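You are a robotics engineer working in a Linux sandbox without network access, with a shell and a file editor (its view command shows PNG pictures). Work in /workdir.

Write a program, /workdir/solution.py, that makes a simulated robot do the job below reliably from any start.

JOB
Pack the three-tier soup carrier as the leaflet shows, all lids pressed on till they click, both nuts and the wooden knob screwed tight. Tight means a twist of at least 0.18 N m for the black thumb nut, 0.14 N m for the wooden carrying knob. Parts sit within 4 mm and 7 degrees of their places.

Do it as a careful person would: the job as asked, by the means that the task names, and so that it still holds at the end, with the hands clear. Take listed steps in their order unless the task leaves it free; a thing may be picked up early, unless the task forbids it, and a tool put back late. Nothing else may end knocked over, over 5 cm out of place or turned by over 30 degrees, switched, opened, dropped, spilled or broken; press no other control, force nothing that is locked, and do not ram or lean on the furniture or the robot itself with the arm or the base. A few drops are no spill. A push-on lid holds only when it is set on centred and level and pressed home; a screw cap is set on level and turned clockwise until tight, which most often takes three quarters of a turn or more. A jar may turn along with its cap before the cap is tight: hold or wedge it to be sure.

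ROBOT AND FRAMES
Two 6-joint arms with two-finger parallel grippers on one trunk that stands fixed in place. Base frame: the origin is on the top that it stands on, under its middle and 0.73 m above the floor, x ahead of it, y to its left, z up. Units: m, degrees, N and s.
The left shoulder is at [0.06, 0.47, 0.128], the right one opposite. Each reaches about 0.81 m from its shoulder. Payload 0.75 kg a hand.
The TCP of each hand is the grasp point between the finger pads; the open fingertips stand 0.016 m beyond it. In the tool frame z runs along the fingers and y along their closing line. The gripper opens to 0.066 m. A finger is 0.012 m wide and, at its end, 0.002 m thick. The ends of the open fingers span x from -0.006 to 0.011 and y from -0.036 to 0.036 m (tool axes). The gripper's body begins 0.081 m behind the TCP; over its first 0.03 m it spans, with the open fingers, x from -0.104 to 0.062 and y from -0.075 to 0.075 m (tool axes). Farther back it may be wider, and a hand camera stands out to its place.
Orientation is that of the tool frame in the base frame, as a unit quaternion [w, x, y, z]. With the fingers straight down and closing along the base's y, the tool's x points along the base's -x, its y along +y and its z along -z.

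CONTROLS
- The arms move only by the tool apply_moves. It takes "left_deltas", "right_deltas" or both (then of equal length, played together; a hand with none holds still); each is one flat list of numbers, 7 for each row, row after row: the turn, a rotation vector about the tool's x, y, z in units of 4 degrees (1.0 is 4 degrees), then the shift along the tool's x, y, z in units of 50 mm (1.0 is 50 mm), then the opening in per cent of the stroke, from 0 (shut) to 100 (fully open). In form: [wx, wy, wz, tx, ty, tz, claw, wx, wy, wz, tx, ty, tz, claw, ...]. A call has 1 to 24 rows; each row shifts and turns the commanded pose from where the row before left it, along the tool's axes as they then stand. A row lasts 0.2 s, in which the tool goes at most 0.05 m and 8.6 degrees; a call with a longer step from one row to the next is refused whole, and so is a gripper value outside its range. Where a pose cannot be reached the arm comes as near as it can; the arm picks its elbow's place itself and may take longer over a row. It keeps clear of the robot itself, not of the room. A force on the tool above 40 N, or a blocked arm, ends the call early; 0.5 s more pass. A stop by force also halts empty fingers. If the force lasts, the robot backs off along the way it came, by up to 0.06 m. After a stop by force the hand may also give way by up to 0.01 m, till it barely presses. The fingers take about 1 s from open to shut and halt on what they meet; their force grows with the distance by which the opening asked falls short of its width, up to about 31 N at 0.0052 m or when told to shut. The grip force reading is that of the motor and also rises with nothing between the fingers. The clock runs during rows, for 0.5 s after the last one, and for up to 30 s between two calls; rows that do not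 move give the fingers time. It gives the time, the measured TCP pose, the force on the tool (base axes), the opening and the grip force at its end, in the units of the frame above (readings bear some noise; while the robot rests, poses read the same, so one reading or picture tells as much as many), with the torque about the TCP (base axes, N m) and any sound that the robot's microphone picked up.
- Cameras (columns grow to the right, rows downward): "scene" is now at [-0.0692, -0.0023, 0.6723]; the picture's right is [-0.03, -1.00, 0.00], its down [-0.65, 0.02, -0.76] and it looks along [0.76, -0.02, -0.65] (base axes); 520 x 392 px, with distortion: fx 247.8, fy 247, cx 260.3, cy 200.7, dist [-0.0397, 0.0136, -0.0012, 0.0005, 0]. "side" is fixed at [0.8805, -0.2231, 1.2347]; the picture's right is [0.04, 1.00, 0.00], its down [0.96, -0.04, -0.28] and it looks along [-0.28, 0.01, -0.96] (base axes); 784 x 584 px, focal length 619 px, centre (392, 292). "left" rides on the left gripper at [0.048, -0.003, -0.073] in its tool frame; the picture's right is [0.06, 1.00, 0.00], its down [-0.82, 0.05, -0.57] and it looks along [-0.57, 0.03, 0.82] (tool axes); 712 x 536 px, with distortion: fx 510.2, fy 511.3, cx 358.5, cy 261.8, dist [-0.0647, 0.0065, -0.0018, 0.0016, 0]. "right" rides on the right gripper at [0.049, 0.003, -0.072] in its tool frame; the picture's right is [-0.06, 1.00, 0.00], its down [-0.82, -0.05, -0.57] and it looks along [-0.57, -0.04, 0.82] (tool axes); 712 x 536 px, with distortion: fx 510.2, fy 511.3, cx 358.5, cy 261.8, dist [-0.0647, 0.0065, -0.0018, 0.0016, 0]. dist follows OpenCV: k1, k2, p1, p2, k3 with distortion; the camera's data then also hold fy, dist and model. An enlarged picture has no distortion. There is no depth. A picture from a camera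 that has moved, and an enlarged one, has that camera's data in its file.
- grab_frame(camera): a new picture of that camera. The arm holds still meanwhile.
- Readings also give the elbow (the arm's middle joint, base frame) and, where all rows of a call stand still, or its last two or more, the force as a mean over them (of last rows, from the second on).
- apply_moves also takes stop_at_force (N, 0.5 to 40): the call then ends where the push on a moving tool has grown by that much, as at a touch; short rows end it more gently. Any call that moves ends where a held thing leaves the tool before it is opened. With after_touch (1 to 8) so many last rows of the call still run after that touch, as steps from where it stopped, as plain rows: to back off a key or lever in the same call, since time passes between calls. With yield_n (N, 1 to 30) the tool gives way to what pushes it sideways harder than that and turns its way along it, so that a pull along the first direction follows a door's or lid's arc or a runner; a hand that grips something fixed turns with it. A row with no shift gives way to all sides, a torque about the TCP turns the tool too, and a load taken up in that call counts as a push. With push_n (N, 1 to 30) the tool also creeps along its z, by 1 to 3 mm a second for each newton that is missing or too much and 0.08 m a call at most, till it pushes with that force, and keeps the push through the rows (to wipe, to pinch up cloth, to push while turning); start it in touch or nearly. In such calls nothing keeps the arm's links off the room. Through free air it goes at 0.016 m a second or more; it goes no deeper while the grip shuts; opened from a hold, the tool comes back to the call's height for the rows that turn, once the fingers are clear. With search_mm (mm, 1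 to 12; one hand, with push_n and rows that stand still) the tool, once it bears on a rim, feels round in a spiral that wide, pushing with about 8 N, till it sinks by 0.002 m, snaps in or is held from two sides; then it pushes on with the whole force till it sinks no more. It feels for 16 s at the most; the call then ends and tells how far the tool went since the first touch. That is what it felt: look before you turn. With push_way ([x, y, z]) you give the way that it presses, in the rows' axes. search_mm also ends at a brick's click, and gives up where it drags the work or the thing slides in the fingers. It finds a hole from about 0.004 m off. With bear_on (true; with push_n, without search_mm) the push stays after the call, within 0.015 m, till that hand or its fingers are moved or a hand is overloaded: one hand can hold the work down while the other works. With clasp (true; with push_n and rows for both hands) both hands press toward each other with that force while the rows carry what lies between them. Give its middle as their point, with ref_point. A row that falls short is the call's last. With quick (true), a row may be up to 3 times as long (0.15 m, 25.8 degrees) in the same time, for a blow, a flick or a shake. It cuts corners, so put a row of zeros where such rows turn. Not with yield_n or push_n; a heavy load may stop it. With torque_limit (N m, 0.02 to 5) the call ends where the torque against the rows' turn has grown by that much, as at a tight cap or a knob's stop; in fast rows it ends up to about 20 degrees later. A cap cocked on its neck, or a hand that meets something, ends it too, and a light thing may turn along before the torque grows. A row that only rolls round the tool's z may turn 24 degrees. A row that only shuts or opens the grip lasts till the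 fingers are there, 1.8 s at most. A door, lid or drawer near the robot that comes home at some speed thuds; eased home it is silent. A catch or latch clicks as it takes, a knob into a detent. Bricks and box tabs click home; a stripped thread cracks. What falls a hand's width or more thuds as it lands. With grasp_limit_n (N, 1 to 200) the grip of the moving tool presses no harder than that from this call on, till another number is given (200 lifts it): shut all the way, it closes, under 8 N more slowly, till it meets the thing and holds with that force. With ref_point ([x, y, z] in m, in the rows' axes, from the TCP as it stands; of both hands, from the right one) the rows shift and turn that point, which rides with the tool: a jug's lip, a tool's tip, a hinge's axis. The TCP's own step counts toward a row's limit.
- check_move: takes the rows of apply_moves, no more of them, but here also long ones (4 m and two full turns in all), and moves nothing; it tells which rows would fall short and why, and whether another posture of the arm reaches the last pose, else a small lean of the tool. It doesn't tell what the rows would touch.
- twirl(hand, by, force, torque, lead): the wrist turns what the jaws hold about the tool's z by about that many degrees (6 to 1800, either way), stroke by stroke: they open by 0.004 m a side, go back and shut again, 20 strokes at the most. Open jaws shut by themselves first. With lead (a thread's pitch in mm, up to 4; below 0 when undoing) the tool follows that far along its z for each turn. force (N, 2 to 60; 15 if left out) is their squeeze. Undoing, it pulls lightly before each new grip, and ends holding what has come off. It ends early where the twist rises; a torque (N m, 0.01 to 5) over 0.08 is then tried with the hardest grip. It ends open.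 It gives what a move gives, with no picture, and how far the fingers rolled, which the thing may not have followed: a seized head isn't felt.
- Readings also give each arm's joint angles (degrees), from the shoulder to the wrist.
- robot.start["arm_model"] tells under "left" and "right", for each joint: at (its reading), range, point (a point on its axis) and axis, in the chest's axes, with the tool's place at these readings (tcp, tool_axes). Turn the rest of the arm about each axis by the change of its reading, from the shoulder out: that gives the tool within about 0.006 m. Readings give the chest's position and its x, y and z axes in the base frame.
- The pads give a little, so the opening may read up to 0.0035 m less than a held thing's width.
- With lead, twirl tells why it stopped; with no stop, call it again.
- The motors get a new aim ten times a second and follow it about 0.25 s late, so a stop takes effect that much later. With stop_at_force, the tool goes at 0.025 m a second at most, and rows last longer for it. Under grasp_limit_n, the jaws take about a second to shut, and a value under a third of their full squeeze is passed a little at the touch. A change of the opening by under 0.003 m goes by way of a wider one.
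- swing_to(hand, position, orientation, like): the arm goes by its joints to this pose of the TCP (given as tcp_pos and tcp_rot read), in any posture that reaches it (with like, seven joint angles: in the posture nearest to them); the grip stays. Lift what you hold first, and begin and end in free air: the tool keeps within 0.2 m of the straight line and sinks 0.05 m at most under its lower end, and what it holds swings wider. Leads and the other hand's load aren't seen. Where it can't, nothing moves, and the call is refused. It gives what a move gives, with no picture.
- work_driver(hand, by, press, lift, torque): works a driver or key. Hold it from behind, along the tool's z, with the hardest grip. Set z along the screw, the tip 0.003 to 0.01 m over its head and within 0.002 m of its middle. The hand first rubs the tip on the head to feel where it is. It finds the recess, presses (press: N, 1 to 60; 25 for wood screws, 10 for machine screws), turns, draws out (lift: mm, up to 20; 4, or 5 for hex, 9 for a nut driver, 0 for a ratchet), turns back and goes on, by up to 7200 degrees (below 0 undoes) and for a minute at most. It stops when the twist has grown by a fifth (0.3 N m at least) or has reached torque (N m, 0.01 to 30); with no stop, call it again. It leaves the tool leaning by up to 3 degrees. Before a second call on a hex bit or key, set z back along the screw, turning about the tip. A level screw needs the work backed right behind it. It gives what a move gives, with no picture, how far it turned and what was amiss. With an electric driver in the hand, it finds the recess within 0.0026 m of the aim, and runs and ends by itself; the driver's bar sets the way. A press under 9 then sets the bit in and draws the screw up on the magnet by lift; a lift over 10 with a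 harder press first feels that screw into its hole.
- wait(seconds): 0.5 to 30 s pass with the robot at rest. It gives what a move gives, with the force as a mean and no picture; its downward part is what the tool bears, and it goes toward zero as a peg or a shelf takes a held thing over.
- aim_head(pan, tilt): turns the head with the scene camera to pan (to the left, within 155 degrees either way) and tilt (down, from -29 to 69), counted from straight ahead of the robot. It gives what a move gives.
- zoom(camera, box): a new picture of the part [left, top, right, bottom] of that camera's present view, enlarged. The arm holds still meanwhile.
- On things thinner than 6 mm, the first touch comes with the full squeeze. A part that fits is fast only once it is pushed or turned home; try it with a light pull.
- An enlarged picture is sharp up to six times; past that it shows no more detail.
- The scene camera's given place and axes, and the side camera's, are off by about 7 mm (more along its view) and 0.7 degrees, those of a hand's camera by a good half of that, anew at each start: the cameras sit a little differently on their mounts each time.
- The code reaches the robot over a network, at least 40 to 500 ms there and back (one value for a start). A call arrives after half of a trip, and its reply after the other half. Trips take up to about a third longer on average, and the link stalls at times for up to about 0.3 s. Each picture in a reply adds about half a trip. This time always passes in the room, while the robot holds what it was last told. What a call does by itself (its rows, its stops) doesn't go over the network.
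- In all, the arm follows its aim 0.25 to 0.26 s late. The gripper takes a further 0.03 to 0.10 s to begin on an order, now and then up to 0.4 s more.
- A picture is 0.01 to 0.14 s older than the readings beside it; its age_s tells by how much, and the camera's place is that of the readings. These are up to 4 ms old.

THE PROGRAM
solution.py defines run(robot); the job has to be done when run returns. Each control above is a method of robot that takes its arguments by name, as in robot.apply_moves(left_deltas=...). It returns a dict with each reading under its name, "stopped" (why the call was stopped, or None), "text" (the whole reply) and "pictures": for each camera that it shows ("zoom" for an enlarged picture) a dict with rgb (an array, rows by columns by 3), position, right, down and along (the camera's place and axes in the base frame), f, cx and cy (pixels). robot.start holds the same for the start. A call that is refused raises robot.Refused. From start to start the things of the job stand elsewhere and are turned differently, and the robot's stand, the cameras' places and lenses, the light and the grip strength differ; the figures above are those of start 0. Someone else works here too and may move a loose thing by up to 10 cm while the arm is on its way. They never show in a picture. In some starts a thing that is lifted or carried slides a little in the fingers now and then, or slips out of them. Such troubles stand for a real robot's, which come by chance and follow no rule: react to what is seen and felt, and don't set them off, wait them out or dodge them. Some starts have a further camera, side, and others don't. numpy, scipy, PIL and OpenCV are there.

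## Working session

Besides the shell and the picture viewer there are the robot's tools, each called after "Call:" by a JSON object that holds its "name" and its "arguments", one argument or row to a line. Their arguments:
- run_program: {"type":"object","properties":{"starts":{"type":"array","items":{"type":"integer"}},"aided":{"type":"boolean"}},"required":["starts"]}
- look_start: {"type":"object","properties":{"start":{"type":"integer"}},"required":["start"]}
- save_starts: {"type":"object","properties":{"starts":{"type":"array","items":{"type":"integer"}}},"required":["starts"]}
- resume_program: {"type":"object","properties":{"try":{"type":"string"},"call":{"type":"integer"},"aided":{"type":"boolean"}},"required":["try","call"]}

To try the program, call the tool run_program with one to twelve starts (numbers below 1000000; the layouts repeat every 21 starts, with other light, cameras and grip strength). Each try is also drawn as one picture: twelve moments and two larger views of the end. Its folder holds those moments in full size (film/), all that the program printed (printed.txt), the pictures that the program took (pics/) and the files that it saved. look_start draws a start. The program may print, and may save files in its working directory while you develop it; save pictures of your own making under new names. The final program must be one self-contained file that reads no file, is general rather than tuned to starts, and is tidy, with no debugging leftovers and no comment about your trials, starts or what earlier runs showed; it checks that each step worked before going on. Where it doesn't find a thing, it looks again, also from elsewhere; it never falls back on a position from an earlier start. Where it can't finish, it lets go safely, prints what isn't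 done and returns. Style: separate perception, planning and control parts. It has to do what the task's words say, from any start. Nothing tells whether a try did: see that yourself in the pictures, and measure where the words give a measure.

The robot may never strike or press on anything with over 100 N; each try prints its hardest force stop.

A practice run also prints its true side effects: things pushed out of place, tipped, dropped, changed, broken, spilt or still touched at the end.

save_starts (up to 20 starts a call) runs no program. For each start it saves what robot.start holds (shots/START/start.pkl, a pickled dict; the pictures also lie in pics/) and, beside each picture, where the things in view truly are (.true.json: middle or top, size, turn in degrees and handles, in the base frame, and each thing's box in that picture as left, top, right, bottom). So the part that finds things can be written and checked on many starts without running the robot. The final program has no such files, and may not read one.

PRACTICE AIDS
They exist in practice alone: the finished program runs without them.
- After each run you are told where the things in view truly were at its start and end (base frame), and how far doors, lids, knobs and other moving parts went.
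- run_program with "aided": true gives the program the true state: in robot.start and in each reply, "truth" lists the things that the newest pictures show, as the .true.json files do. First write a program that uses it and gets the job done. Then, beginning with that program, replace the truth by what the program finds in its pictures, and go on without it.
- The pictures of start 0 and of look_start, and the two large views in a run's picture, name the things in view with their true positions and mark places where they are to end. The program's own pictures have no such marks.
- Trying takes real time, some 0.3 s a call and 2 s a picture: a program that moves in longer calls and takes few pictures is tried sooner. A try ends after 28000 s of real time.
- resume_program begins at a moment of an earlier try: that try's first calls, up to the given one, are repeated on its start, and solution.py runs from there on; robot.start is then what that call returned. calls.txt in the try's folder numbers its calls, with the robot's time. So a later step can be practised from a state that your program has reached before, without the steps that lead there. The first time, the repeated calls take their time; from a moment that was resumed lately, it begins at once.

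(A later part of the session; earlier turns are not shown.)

View /tmp/m.png

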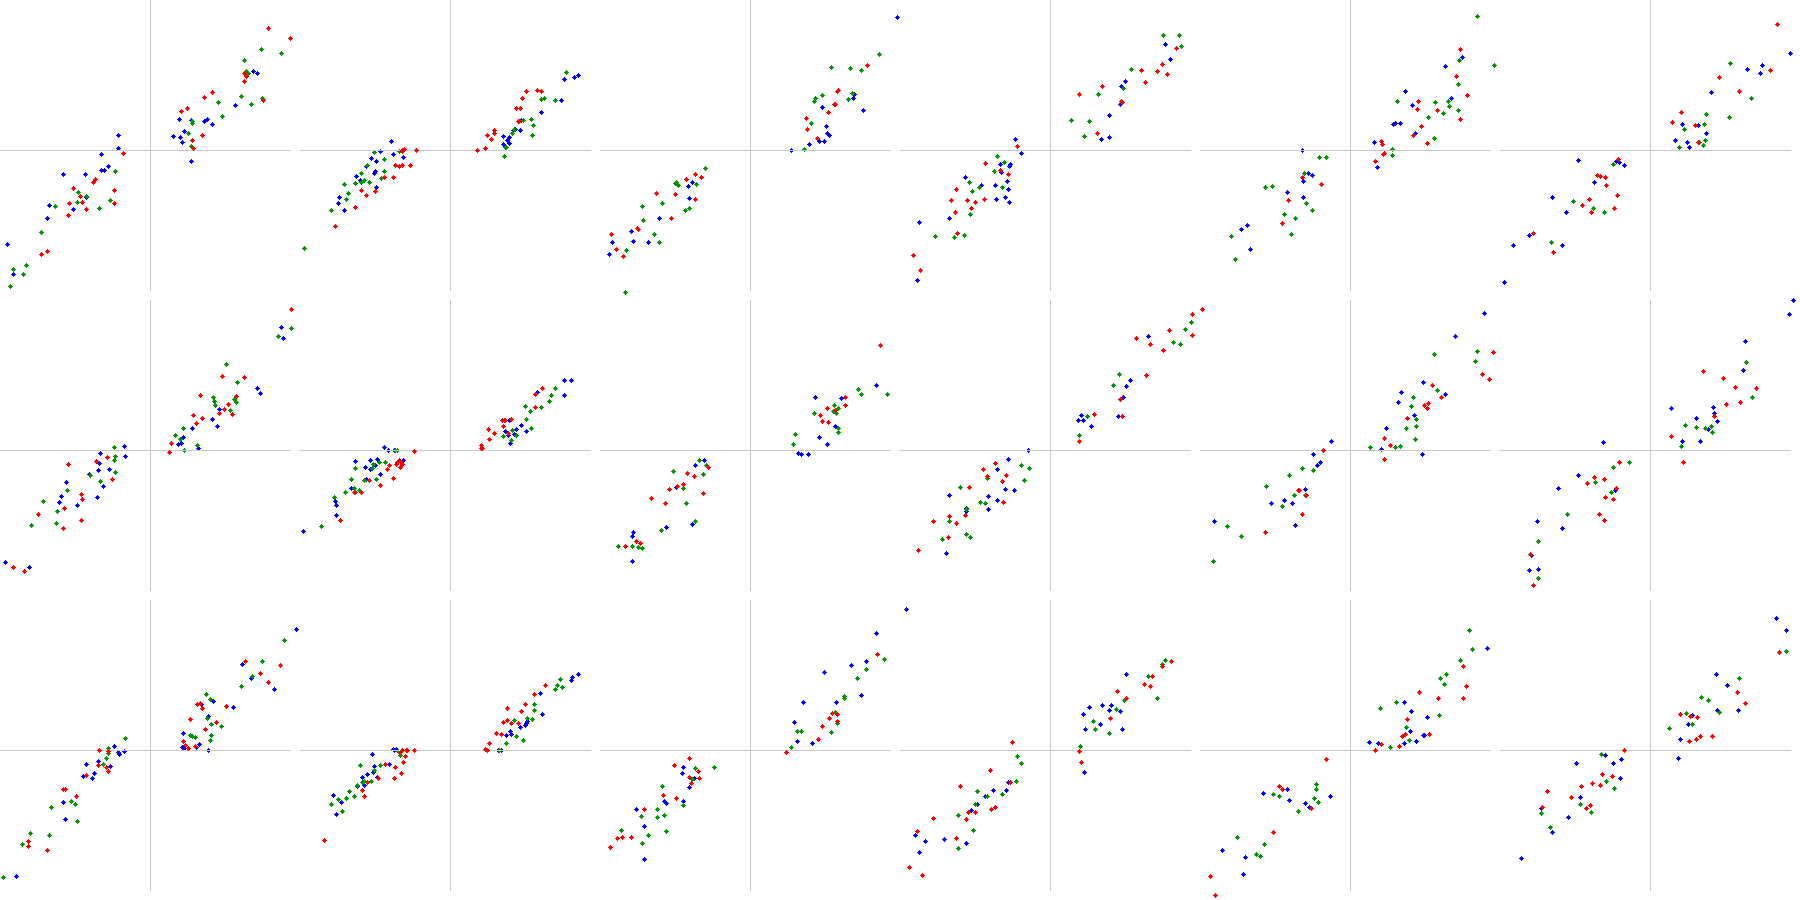

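```bash
cd /workdir && ls && wc -l src/*.py dev/*.py
```

```text
dev
lg
mont.py
pics
runs
shots
solution.py
src
start0
v
   317 src/a_geometry.py
   108 src/b_kinematics.py
   111 src/c_parts.py
   324 src/d_vision.py
   184 src/e_belief.py
   264 src/f_world.py
   164 src/g_paths.py
   375 src/h_grips.py
   196 src/i_control.py
   146 src/j_looking.py
   200 src/k_skills.py
    90 src/l_job.py
    30 dev/anchor.py
    39 dev/arm0.py
    91 dev/bun.py
    16 dev/cal1.py
    30 dev/cal2.py
    24 dev/cal3.py
    21 dev/colours.py
    29 dev/crop.py
    36 dev/dims.py
    37 dev/dims2.py
    11 dev/ed.py
    34 dev/exp_servo.py
    34 dev/exp_survey.py
    37 dev/fake.py
    17 dev/feas.py
    20 dev/fing.py
    25 dev/fing2.py
    14 dev/fing3.py
    31 dev/fing4.py
    87 dev/harness.py
    26 dev/hough.py
    77 dev/k0.py
    20 dev/kick.py
    46 dev/off.py
    24 dev/off2.py
    22 dev/off3.py
    15 dev/ortho.py
     5 dev/ov.py
    24 dev/shp.py
    14 dev/srv.py
     8 dev/st.py
    24 dev/stair.py
    17 dev/stn.py
    12 dev/stn2.py
     9 dev/stn3.py
    21 dev/sw.py
     6 dev/tr.py
    12 dev/tri.py
    87 dev/vis.py
  3611 total
```

```bash
cd /workdir && cat src/a_geometry.py src/b_kinematics.py src/c_parts.py
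```

```text
"""Packs the three-tier soup carrier.

The file has five parts: geometry, perception, planning, control and the job.
Lengths are in metres and angles in radians; shapes are drawn in millimetres.
A pose is a 4 x 4 matrix, and a small change of one is (shift, turn) in base axes.
"""
import collections
import contextlib
import copy
import itertools

import cv2
import numpy as np
from scipy.sparse.csgraph import dijkstra
from scipy.spatial import ConvexHull, cKDTree
from scipy.spatial.transform import Rotation

MM = 0.001
DEG = np.pi / 180
UP = np.array([0.0, 0.0, 1.0])
SIDES = ("left", "right")


# =============================================================================
# Geometry: poses and solids
# =============================================================================

def rank(option):
    """Options are tuples that are compared by their first item alone."""
    return option[0]


def norm(v):
    return np.sqrt(np.einsum("...i,...i", v, v))


def unit(v):
    return v / np.maximum(norm(v), 1e-12)[..., None]


def wrap(angle, period=2 * np.pi):
    return (angle + period / 2) % period - period / 2


def skew(v):
    return np.array([[0, -v[2], v[1]], [v[2], 0, -v[0]], [-v[1], v[0], 0]])


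def rot_x(a):
    c, s = np.cos(a), np.sin(a)
    return np.array([[1, 0, 0], [0, c, -s], [0, s, c]])


def rot_y(a):
    c, s = np.cos(a), np.sin(a)
    return np.array([[c, 0, s], [0, 1, 0], [-s, 0, c]])


def rot_z(a):
    c, s = np.cos(a), np.sin(a)
    return np.array([[c, -s, 0], [s, c, 0], [0, 0, 1]])


def rotation(vector):
    return cv2.Rodrigues(np.asarray(vector, float))[0]


def rotation_vector(matrix):
    return Rotation.from_matrix(matrix).as_rotvec()


def shortest_turn(a, b):
    """The rotation that takes one direction to another."""
    axis = skew(a) @ b
    return rotation(unit(axis) * np.arctan2(norm(axis), a @ b))


def make_pose(position=(0, 0, 0), axes=None):
    pose = np.eye(4)
    pose[:3, 3] = position
    if axes is not None:
        pose[:3, :3] = axes
    return pose


def inverse(pose):
    return make_pose(-pose[:3, :3].T @ pose[:3, 3], pose[:3, :3].T)


def apply(pose, points):
    return np.asarray(points, float) @ pose[:3, :3].T + pose[:3, 3]


def shifted(pose, shift):
    return make_pose(pose[:3, 3] + shift, pose[:3, :3])


def changed(pose, change):
    return make_pose(pose[:3, 3] + change[:3], rotation(change[3:]) @ pose[:3, :3])


def difference(pose, origin):
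    """The change that takes origin to pose."""
    return np.r_[pose[:3, 3] - origin[:3, 3], rotation_vector(pose[:3, :3] @ origin[:3, :3].T)]


def lever(arm):
    """Maps a change of one pose to that of another, fixed to it at the end of arm."""
    matrix = np.eye(6)
    matrix[:3, 3:] = -skew(arm)
    return matrix


def yaw_of(pose):
    return np.arctan2(pose[1, 0], pose[0, 0])


def tilt_of(pose):
    return np.arccos(np.clip(pose[2, 2], -1, 1))


def along_line(a, b, step):
    count = max(int(norm(b - a) / step), 1)
    return a + (np.arange(count)[:, None] + 0.5) / count * (b - a)


def grid(low, high, step):
    """The middles of the cells, no larger than step, that fill a box."""
    counts = np.ceil((np.array(high) - low) / step)
    return np.array(list(itertools.product(*(a + (np.arange(n) + 0.5) / n * (b - a) for a, b, n in zip(low, high, counts)))))


class Lathe:
    """A solid of revolution about z; its (radius, height) profile runs anticlockwise."""

    def __init__(self, profile, at=(0, 0)):
        self.profile = np.array(profile, float) * MM
        self.at = np.array([*at, 0.0]) * MM
        self.spans = np.roll(self.profile, -1, 0) - self.profile
        self.normals = unit(self.spans[:, ::-1] * [1, -1])
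        radius, heights = self.profile[:, 0].max(), self.profile[:, 1]
        self.low = self.at + [-radius, -radius, heights.min()]
        self.high = self.at + [radius, radius, heights.max()]

    def edges(self, eye, step):
        """Yields points and tangents of the outlines and creases seen from eye."""
        eye = eye - self.at
        reach, bearing = np.hypot(eye[0], eye[1]), np.arctan2(eye[1], eye[0])
        for i, (r, z) in enumerate(self.profile):
            before, after = self.normals[i - 1], self.normals[i]
            if r > 0:
                a = np.linspace(0, 2 * np.pi, max(int(2 * np.pi * r / step), 12), endpoint=False)
                out = reach * np.cos(a - bearing) - r
                seen = [n[0] * out + n[1] * (eye[2] - z) > 0 for n in (before, after)]
                convex = before[0] * after[1] > before[1] * after[0]
                a = a[(seen[0] ^ seen[1]) & convex | seen[0] & seen[1] & (before @ after < 0.75)]
                c, s = np.cos(a), np.sin(a)
                yield np.c_[r * c, r * s, z + 0 * a] + self.at, np.c_[-s, c, 0 * a]
            if after[0] > 0.01:
                grazing = (r - after[1] * (eye[2] - z) / after[0]) / max(reach, 1e-9)
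                if abs(grazing) < 1:
                    for a in bearing + np.arccos(grazing) * np.array([1, -1]):
                        plane = np.array([[np.cos(a), np.sin(a), 0], UP])
                        start, span = self.profile[i] @ plane + self.at, self.spans[i] @ plane
                        points = along_line(start, start + span, step)
                        yield points, np.tile(unit(span), (len(points), 1))

    def surface(self, fine, coarse):
        """Points on the surface: finely spaced on its edges, coarsely between them."""
        stations = [(*(start + span * share), coarse if share else fine) for start, span in zip(self.profile, self.spans)
                    for share in np.linspace(0, 1, int(norm(span) / coarse) + 1, endpoint=False)]
        return np.vstack([ring(r / MM, z / MM, max(int(2 * np.pi * r / step), 5)) for r, z, step in stations]) + self.at

    def hides(self, eye, points):
        """Tells for each point whether its line to the eye cuts the solid."""
        p, d = (points - self.at)[:, None], (eye - points)[:, None]
        (r, z), (dr, dz) = self.profile.T, self.spans.T
        flat = np.abs(dz) < 1e-9
        slope = dr / np.where(flat, 1, dz)
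        r0, r1 = r + slope * (p[..., 2] - z), slope * d[..., 2]
        dd, pd, pp = (np.sum(u[..., :2] * v[..., :2], -1) for u, v in ((d, d), (p, d), (p, p)))
        a, b, c = dd - r1 * r1, pd - r0 * r1, pp - r0 * r0
        with np.errstate(invalid="ignore", divide="ignore"):
            t = (z - p[..., 2]) / d[..., 2]
            share = (np.sqrt(pp + t * (2 * pd + t * dd)) - r) / dr
            cut = flat & (t > 0) & (t < 1) & (share >= 0) & (share <= 1)
            root = np.sqrt(b * b - a * c)
            for t in ((-b - root) / a, (-b + root) / a):
                share = (p[..., 2] + t * d[..., 2] - z) / dz
                cut |= ~flat & (t > 0) & (t < 1) & (share >= 0) & (share <= 1)
        return cut.any(1)

    def distance(self, points):
        """Signed distance of each point from the surface."""
        p = points - self.at
        p = np.c_[norm(p[:, :2]), p[:, 2]][:, None] - self.profile
        share = np.clip(np.sum(p * self.spans, -1) / np.sum(self.spans ** 2, -1), 0, 1)
        gaps = norm(p - share[..., None] * self.spans)
        on_axis = self.profile[:, 0] + np.abs(self.spans[:, 0]) == 0
        share = p[..., 1] / (self.spans[:, 1] + 1e-15)
        crossings = (share >= 0) & (share < 1) & (share * self.spans[:, 0] > p[..., 0])
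        return gaps[:, ~on_axis].min(1) * (1 - 2 * (crossings.sum(1) % 2))


class Hull:
    """The convex solid around some corners."""

    def __init__(self, corners):
        self.corners = np.array(corners, float) * MM
        self.low, self.high = self.corners.min(0), self.corners.max(0)
        hull = ConvexHull(self.corners)
        self.planes = np.unique(hull.equations.round(7), axis=0)
        ends, faces = [], []
        for i, (triangle, neighbours) in enumerate(zip(hull.simplices, hull.neighbors)):
            for k, j in enumerate(neighbours):
                if i < j and hull.equations[i, :3] @ hull.equations[j, :3] < 0.99999:
                    ends.append(self.corners[np.delete(triangle, k)])
                    faces.append(hull.equations[[i, j]])
        self.ends, self.faces = np.array(ends), np.array(faces)
        self.sharp = np.sum(self.faces[:, 0, :3] * self.faces[:, 1, :3], 1) < 0.75

    def edges(self, eye, step):
        seen = (self.faces @ np.r_[eye, 1] > 0).sum(1)
        for a, b in self.ends[(seen == 1) | (seen == 2) & self.sharp]:
            points = along_line(a, b, step)
            yield points, np.tile(unit(b - a), (len(points), 1))

    def surface(self, fine, coarse):
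        cells = grid(self.low, self.high, coarse)
        heights = cells @ self.planes[:, :3].T + self.planes[:, 3]
        faces = cells - heights.max(1)[:, None] * self.planes[heights.argmax(1), :3]
        faces = faces[(np.abs(heights.max(1)) < 0.7 * coarse) & (self.distance(faces) < 1e-6)]
        return np.vstack([self.corners, faces, *(along_line(a, b, fine) for a, b in self.ends)])

    def hides(self, eye, points, margin=0.0):
        start = points @ self.planes[:, :3].T + self.planes[:, 3] - margin
        rate = (eye - points) @ self.planes[:, :3].T + 1e-15
        t = -start / rate
        return np.where(rate < 0, t, 0).max(1, initial=0) < np.where(rate > 0, t, 1).min(1, initial=1)

    def distance(self, points):
        return (self.planes[:, :3] @ points.T + self.planes[:, 3:]).max(0)


class Balls:
    """Equal balls around some centres, given in metres."""

    def __init__(self, centres, radius):
        self.centres, self.radius = centres, radius
        self.low, self.high = centres.min(0) - radius, centres.max(0) + radius

    def hides(self, eye, points, margin=0.0):
        ahead = unit(points - eye) @ (self.centres - eye).T
        aside = norm(self.centres - eye) ** 2 - ahead ** 2
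        between = (ahead > self.radius) & (ahead < norm(points - eye)[:, None])
        return (between & (aside < (self.radius + margin) ** 2)).any(1)

    def distance(self, points):
        return norm(points[:, None] - self.centres).min(1) - self.radius


def ring(radius, height, count=12):
    a = (np.arange(count) + 0.5) * 2 * np.pi / count
    return np.c_[radius * np.cos(a), radius * np.sin(a), height + 0 * a] * MM


def box(xs, ys, zs):
    return Hull(list(itertools.product(xs, ys, zs)))


def tube(inner, outer, bottom, top, at=(0, 0)):
    return Lathe([(inner, bottom), (outer, bottom), (outer, top), (inner, top)], at)


class Shape:
    """A union of solids."""

    def __init__(self, *solids):
        self.solids = solids
        self.low = np.min([s.low for s in solids], 0)
        self.high = np.max([s.high for s in solids], 0)
        self.middle = (self.low + self.high) / 2
        self.radius = norm(self.high - self.low) / 2

    def edges(self, pose, eye, step):
        pieces = [e for s in self.solids for e in s.edges(apply(inverse(pose), eye), step)]
        points, tangents = (np.vstack(column) for column in zip(*pieces))
        return apply(pose, points), tangents @ pose[:3, :3].T

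    def surface(self, fine, coarse):
        """Points on the solids, at most one in each cube of the fine size."""
        points = np.vstack([solid.surface(fine, coarse) for solid in self.solids])
        return points[np.unique(np.rint(points / fine * 1.5), axis=0, return_index=True)[1]]

    def hides(self, pose, eye, points, **margin):
        back = inverse(pose)
        eye, points = apply(back, eye), apply(back, points)
        rays = unit(points - eye)
        hidden = np.zeros(len(points), bool)

        def near(thing):
            middle = (thing.low + thing.high) / 2 - eye
            size = norm(thing.high - thing.low) / 2 + 2 * sum(margin.values())
            return (middle @ middle - (rays @ middle) ** 2 < size ** 2) & ~hidden

        if near(self).any():
            for solid in self.solids:
                test = near(solid)
                if test.any():
                    hidden[test] = solid.hides(eye, points[test] - 0.6 * MM * rays[test], **margin)
        return hidden

    def distance(self, points, limit):
        """The least distance of the points from the shape, or limit if they are farther off."""
        over = np.abs(points.T - self.middle[:, None]) - (self.high - self.middle)[:, None]
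        points = points[np.maximum(np.maximum(over[0], over[1]), over[2]) < limit]
        return min([limit, *(solid.distance(points).min() for solid in self.solids if len(points))])
from a_geometry import *

# -----------------------------------------------------------------------------
# The arms and the hands
# -----------------------------------------------------------------------------

UPPER_ARM = np.array([0.05955, 0.0, 0.3])
FOREARM = 0.3
WRIST_TO_TCP = 0.19974
TOOL_AXES = rot_y(np.pi / 2)
JOINT_LOW = np.array([-120, -23, 21, -150, 8, -172]) * DEG
JOINT_HIGH = np.array([120, 68, 168, 150, 121, 172]) * DEG
SHOULDER = np.eye(6)[1]
LINK_RADIUS = 0.04
BONE_SHARES = np.vstack([np.linspace([1, 0, 0], [0, 1, 0], 7, endpoint=False), np.linspace([0, 1, 0], [0, 0, 1], 9)])
CAMERA_IN_TOOL = np.array([0.048, 0.0, -0.073])
CAMERA_PITCH = 35 * DEG
FULL_OPENING = 0.0659
TIP = np.array([0.004, 0.0, 0.0155])

# Sections through a finger: its z, its span in x, and its span in y from the tip's inner face.
FINGER_SECTIONS = ((15.5, (-1.2, 9.2), (0, 1.8)), (-33, (-19, 18.5), (4.5, 23.5)),
                   (-42, (-24, 28), (5.5, 26)), (-55, (-29, 29), (7, 27)), (-81, (-22, 22), (7, 27)))


def finger_shape(sign):
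    corners = [[(x, sign * y, z) for x in xs for y in ys] for z, xs, ys in FINGER_SECTIONS]
    return Shape(Hull(np.vstack(corners[:2])), Hull(np.vstack(corners[1:])))


def slab(outline, half_width):
    return Hull([(x, y, z) for x, z in outline for y in (-half_width, half_width)])


FINGERS = {sign: finger_shape(sign) for sign in (1, -1)}
PALM = Shape(
    Hull([(x * sx, y * sy, z) for x, y, z in ((22, 75, -81), (22, 75, -112), (24, 25, -81), (33, 25, -122))
          for sx in (1, -1) for sy in (1, -1)]),
    slab([(40, -79), (53, -70), (62, -83), (49, -92)], 12),
    slab([(-101.5, -95.7), (-63.5, -113.5), (-73, -134), (-111, -116.5)], 22),
    slab([(-25, -112), (-66, -120), (-73, -140), (-25, -150)], 16),
    box((-32, 32), (-30, 30), (-175, -120)))


def hand_solids(tool, opening):
    """The shapes of a hand, each with its pose."""
    return [(shape, tool @ make_pose([0, sign * opening / 2, 0])) for sign, shape in FINGERS.items()] + [(PALM, tool)]


class Chain:
    """The nominal kinematics of one arm, with the same joint signs on both sides."""

    def __init__(self, shoulder):
        self.shoulder = np.array(shoulder, float)

    def links(self, q):
        """The tool's pose, and a point on and the direction of each joint's axis."""
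        waist = rot_z(q[0])
        upper = waist @ rot_y(q[1])
        fore = upper @ rot_y(q[2] - np.pi / 2)
        rolled = fore @ rot_x(q[3])
        hand = rolled @ rot_y(q[4])
        elbow = self.shoulder + upper @ UPPER_ARM
        wrist = elbow + fore[:, 0] * FOREARM
        tool = make_pose(wrist + hand[:, 0] * WRIST_TO_TCP, hand @ rot_x(q[5]) @ TOOL_AXES)
        points = np.array([self.shoulder, self.shoulder, elbow, wrist, wrist, wrist])
        axes = np.array([UP, waist[:, 1], waist[:, 1], fore[:, 0], rolled[:, 1], hand[:, 0]])
        return tool, points, axes

    def tool(self, q):
        return self.links(q)[0]

    def bones(self, q):
        """Points along the upper arm and the forearm."""
        return BONE_SHARES @ self.links(q)[1][1:4]

    def jacobian(self, q):
        tool, points, axes = self.links(q)
        return np.vstack([np.cross(axes, tool[:3, 3] - points).T, axes.T])

    def weight_torques(self, q, load=None):
        """The torque of gravity on each joint; load is (mass, place in the tool frame)."""
        tool, points, axes = self.links(q)
        masses = [(0.8, 0.3 * points[1] + 0.7 * points[2], 2), (0.85, 0.4 * points[2] + 0.6 * points[3], 3),
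                  (0.95, apply(tool, [-0.012, 0, -0.13]), 6)]
        if load is not None:
            masses.append((load[0], apply(tool, load[1]), 6))
        torques = np.zeros(6)
        for mass, place, count in masses:
            arms = place - points[:count]
            torques[:count] += 9.81 * mass * (arms[:, 0] * axes[:count, 1] - arms[:, 1] * axes[:count, 0])
        return torques

    def joints(self, tool):
        """The elbow-up joint angles for a tool pose, or None if it is out of reach."""
        hand = tool[:3, :3] @ TOOL_AXES.T
        wrist = tool[:3, 3] - hand[:, 0] * WRIST_TO_TCP - self.shoulder
        span, upper = norm(wrist), norm(UPPER_ARM)
        if not 0.05 < span < upper + FOREARM:
            return None
        crook = np.arctan2(UPPER_ARM[0], UPPER_ARM[2])
        waist = np.arctan2(wrist[1], wrist[0])
        lift = np.arccos((upper ** 2 + span ** 2 - FOREARM ** 2) / (2 * upper * span))
        shoulder = np.arctan2(norm(wrist[:2]), wrist[2]) - lift - crook
        elbow = np.arccos((span ** 2 - upper ** 2 - FOREARM ** 2) / (2 * upper * FOREARM)) + crook
        rest = (rot_z(waist) @ rot_y(shoulder + elbow - np.pi / 2)).T @ hand
        return np.array([waist, shoulder, elbow, np.arctan2(rest[1, 0], -rest[2, 0]),
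                         np.arccos(np.clip(rest[0, 0], -1, 1)), np.arctan2(rest[0, 1], rest[0, 2])])
from b_kinematics import *

# -----------------------------------------------------------------------------
# The kinds of things on the table, each drawn with its foot at the origin
# -----------------------------------------------------------------------------

ROD_X = 74
SOCKET_Y = -73.9
BOARD_TOP = 0.009
BOARD_HALF = np.array([0.165, 0.165])


class Kind:
    """What things of one kind have in common.

    paints: colours, each with points of the surface that show it.
    period: the turn after which the thing looks the same; 0 if it is round.
    foot: the radius of the face that it stands on, if that is round.
    match: how well pictures must match for such a thing to count as found.
    """

    def __init__(self, name, count, solids, paints, period=0.0, foot=0.0, mass=0.02, match=0.42):
        self.name, self.count, self.period, self.foot = name, count, period, foot * MM
        self.mass, self.match = mass, match
        self.shape = Shape(*solids)
        self.paints = {colour: np.vstack(points) for colour, points in paints.items()}
        self.radius = self.shape.high[:2].max()
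        self.height = self.shape.high[2]
        self.surface = self.shape.surface(self.shape.radius / 8, self.shape.radius / 6)
        self.skin = self.shape.surface(max(2.5 * MM, self.shape.radius / 45), 12 * MM)
        self.bulk = Shape(tube(0, foot + 3, -5, self.height / MM)) if foot else self.shape

    def __deepcopy__(self, memo):
        return self

    def stances(self, toppled=False):
        """The axes with which such a thing may stand, or else lie."""
        if toppled:
            turns = np.arange(0, 2 * np.pi, 0.009 / self.shape.radius)
            return [rot_z(turn) @ rot_x(np.pi / 2) for turn in turns] + [rot_x(np.pi)]
        return [rot_z(turn) for turn in ([0] if self.foot else np.arange(0, self.period, 0.009 / self.radius))]


def tin(name, colour, fittings, mass, **paints):
    body = Lathe([(0, 0), (56, 0), (56.3, 4.2), (60, 4.2), (60, 50.1), (57.5, 50.1), (57.5, 4.5), (0, 4.5)])
    ears = [solid for x in (1, -1) for solid in (tube(7.4, 10.1, 37, 41.4, (x * ROD_X, 0)),
                                                 box((x * 59.5, x * 65), (-4, 4), (37, 41.4)))]
    paints = {colour: [ring(60, 16), ring(60, 30)], "grey": [ring(57.5, 44)], **paints}
    return Kind(name, 1, [body, *ears, *fittings], paints, np.pi, 56, mass, match=0.3)


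def squashed(kind, width):
    """A soft, round thing as it looks when it is squeezed to that width along its y."""
    corners = np.vstack([ring(*station, 24) for station in kind.shape.solids[0].profile / MM]) - kind.shape.middle
    stretch = min(width / 2 / kind.radius, 1) ** np.array([-0.16, 0.9, -0.16])
    return Kind(kind.name, 1, [Hull((corners * stretch + kind.shape.middle) / MM)], {})


def strip(start, end):
    return np.linspace(start, end, 8) * MM


FRAME = Kind("frame", 1, [
    Lathe([(0, 0), (85, 0), (85.8, 1), (85.8, 7), (85, 8), (0, 8)]),
    *(Lathe([(0, 8), (5.2, 8), (5.2, 170), (2.7, 170), (2.7, 187), (0, 187)], (x, 0)) for x in (ROD_X, -ROD_X)),
    box((-10, 10), (SOCKET_Y - 5.5, SOCKET_Y + 5.5), (8, 42)),
    box((-7.2, 7.2), (SOCKET_Y - 2.8, SOCKET_Y + 2.8), (41.9, 42.01))],
    {"steel": [ring(30, 8), ring(60, 8)]}, 2 * np.pi, 85, 1.4)
BLUE_TIN = tin("blue tin", "blue", [box((-57.6, 57.6), (-1.1, 1.1), (5, 24.4)),
                                    box((-1.1, 1.1), (-57.6, 57.6), (5, 24.4))], 0.15)
GREEN_TIN = tin("green tin", "green", [*(tube(22.5, 25, 5, 10.1, (x, 0)) for x in (28, -28)),
                                       *(tube(11, 13.5, 5, 16, (0, y)) for y in (39, -39))], 0.15)
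RED_TIN = tin("red tin", "red", [tube(0, 57.6, 7, 31)], 0.3, yellow=[ring(20, 31), ring(42, 31)])
STEEL_LID = Kind("steel lid", 1, [
    Lathe([(0, 0), (56, 0), (56, 5.2), (60.2, 5.2), (60.2, 7), (13.8, 7), (13.8, 24), (0, 24)])],
    {"steel": [ring(35, 7), ring(52, 7)], "black": [ring(13.8, 16), ring(7, 24)]}, foot=56, mass=0.1)
YOKE = Kind("yoke", 1, [
    box((-88, 88), (-12, 12), (0, 4.2)), tube(0, 2.7, 4.2, 17),
    *(tube(0, 4, 4.1, 4.21, (x, 0)) for x in (ROD_X, -ROD_X))],
    {"steel": [strip((-62, y, 4.2), (62, y, 4.2)) for y in (-6, 6)]}, np.pi, mass=0.08, match=0.48)
SPOON = Kind("spoon", 1, [
    box((-5.9, 5.9), (-1.5, 1.5), (0, 104)),
    Hull([(r * x * 16, y, 125 + r * z * 22.3) for x, z, _ in ring(1000, 0, 24)
          for r, y in ((1, 0), (0.7, 2.2), (0.7, -2.2))])],
    {"grey": [strip((0, y, 115), (0, y, 138)) for y in (-2.2, 2.2)]}, np.pi, match=0.55)
POT_LID = Kind("pot lid", 2, [Lathe([(0, 0), (24.3, 0), (24.4, 13.3), (23.2, 15.1), (0, 15.1)])],
               {"orange": [ring(10, 15.1), ring(19, 15.1), ring(24.4, 8)]}, foot=24.3)
POT = Kind("pot", 2, [Lathe([(0, 0), (21, 0), (21, 29.1), (17.9, 29.1), (17.9, 20.5), (0, 20.5)])],
           {"white": [ring(21, 23), ring(19.5, 29.1)], "chutney": [ring(9, 20.5)]}, foot=21, mass=0.04)
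ROLL = Kind("roll", 4, [Lathe([(0, 0), (14.6, 0), (18.5, 4.3), (19.4, 13), (17.2, 21), (12.4, 27), (0, 30)])],
            {"crust": [ring(17.2, 21), ring(12.4, 27), ring(5, 29)]}, foot=16, match=0.48)
KNOB = Kind("knob", 1, [Lathe([(0, 0), (13, 0), (17.8, 12), (18.8, 23.6), (16, 31), (9, 33.8), (0, 33.8)])],
            {"brown": [ring(18.2, 16), ring(17.4, 27.5), ring(8, 33.8)]}, foot=13)
PHIAL = Kind("phial", 2, [Lathe([(0, 0), (9, 0), (9, 26.7), (9.6, 26.7), (9.6, 37), (9, 37.7), (0, 37.7)])],
             {"yellow": [ring(9, 10), ring(9, 20)], "black": [ring(9.6, 32), ring(5, 37.7)]}, foot=9, match=0.35)
NUT = Kind("nut", 2, [Lathe([(3, 0), (13.3, 0), (14.1, 1), (14.1, 13.2), (13.2, 14.4), (3, 14.4)])],
           {"black": [ring(14.1, 7), ring(10, 14.4)]}, foot=13.5)
PART_KINDS = (FRAME, BLUE_TIN, GREEN_TIN, RED_TIN, STEEL_LID, YOKE, SPOON, POT_LID, POT, ROLL, KNOB, PHIAL, NUT)

BOARD = Kind("board", 2, [box((-165, 165), (-165, 165), (0, 9))],
             {"wood": [strip((-150, y, 9), (150, y, 9)) for y in (-150, -75, 0, 75, 150)]}, np.pi, match=0.25)
LEAFLET = Kind("leaflet", 1, [
    slab([(0, 3), (-3.5, 1), (-147, 262), (-150.5, 260)], 210), box((-190, 0), (-210, 210), (0, 3)),
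    *(Hull([(x, y + side, z) for x, z in ((-5, 3), (-180, 3), (-127, 220)) for side in (-1.5, 1.5)])
      for y in (-125, 125))],
    {"grey": [strip((x, -200, 3), (x, 200, 3)) for x in (-30, -90)]}, 2 * np.pi, match=0.25)
HOLDER = Kind("spoon holder", 1, [box((-10, 10), (-5.5, 5.5), (0, 34))],
              {"brown": [strip((-7, y, 6), (7, y, 28)) for y in (-5.5, 5.5)]}, np.pi)
HELD_SPOON = Kind("spoon holder", 1, [*HOLDER.shape.solids, *SPOON.shape.solids],
                  {colour: [points] for kind in (HOLDER, SPOON) for colour, points in kind.paints.items()},
                  np.pi, match=0.3)
```

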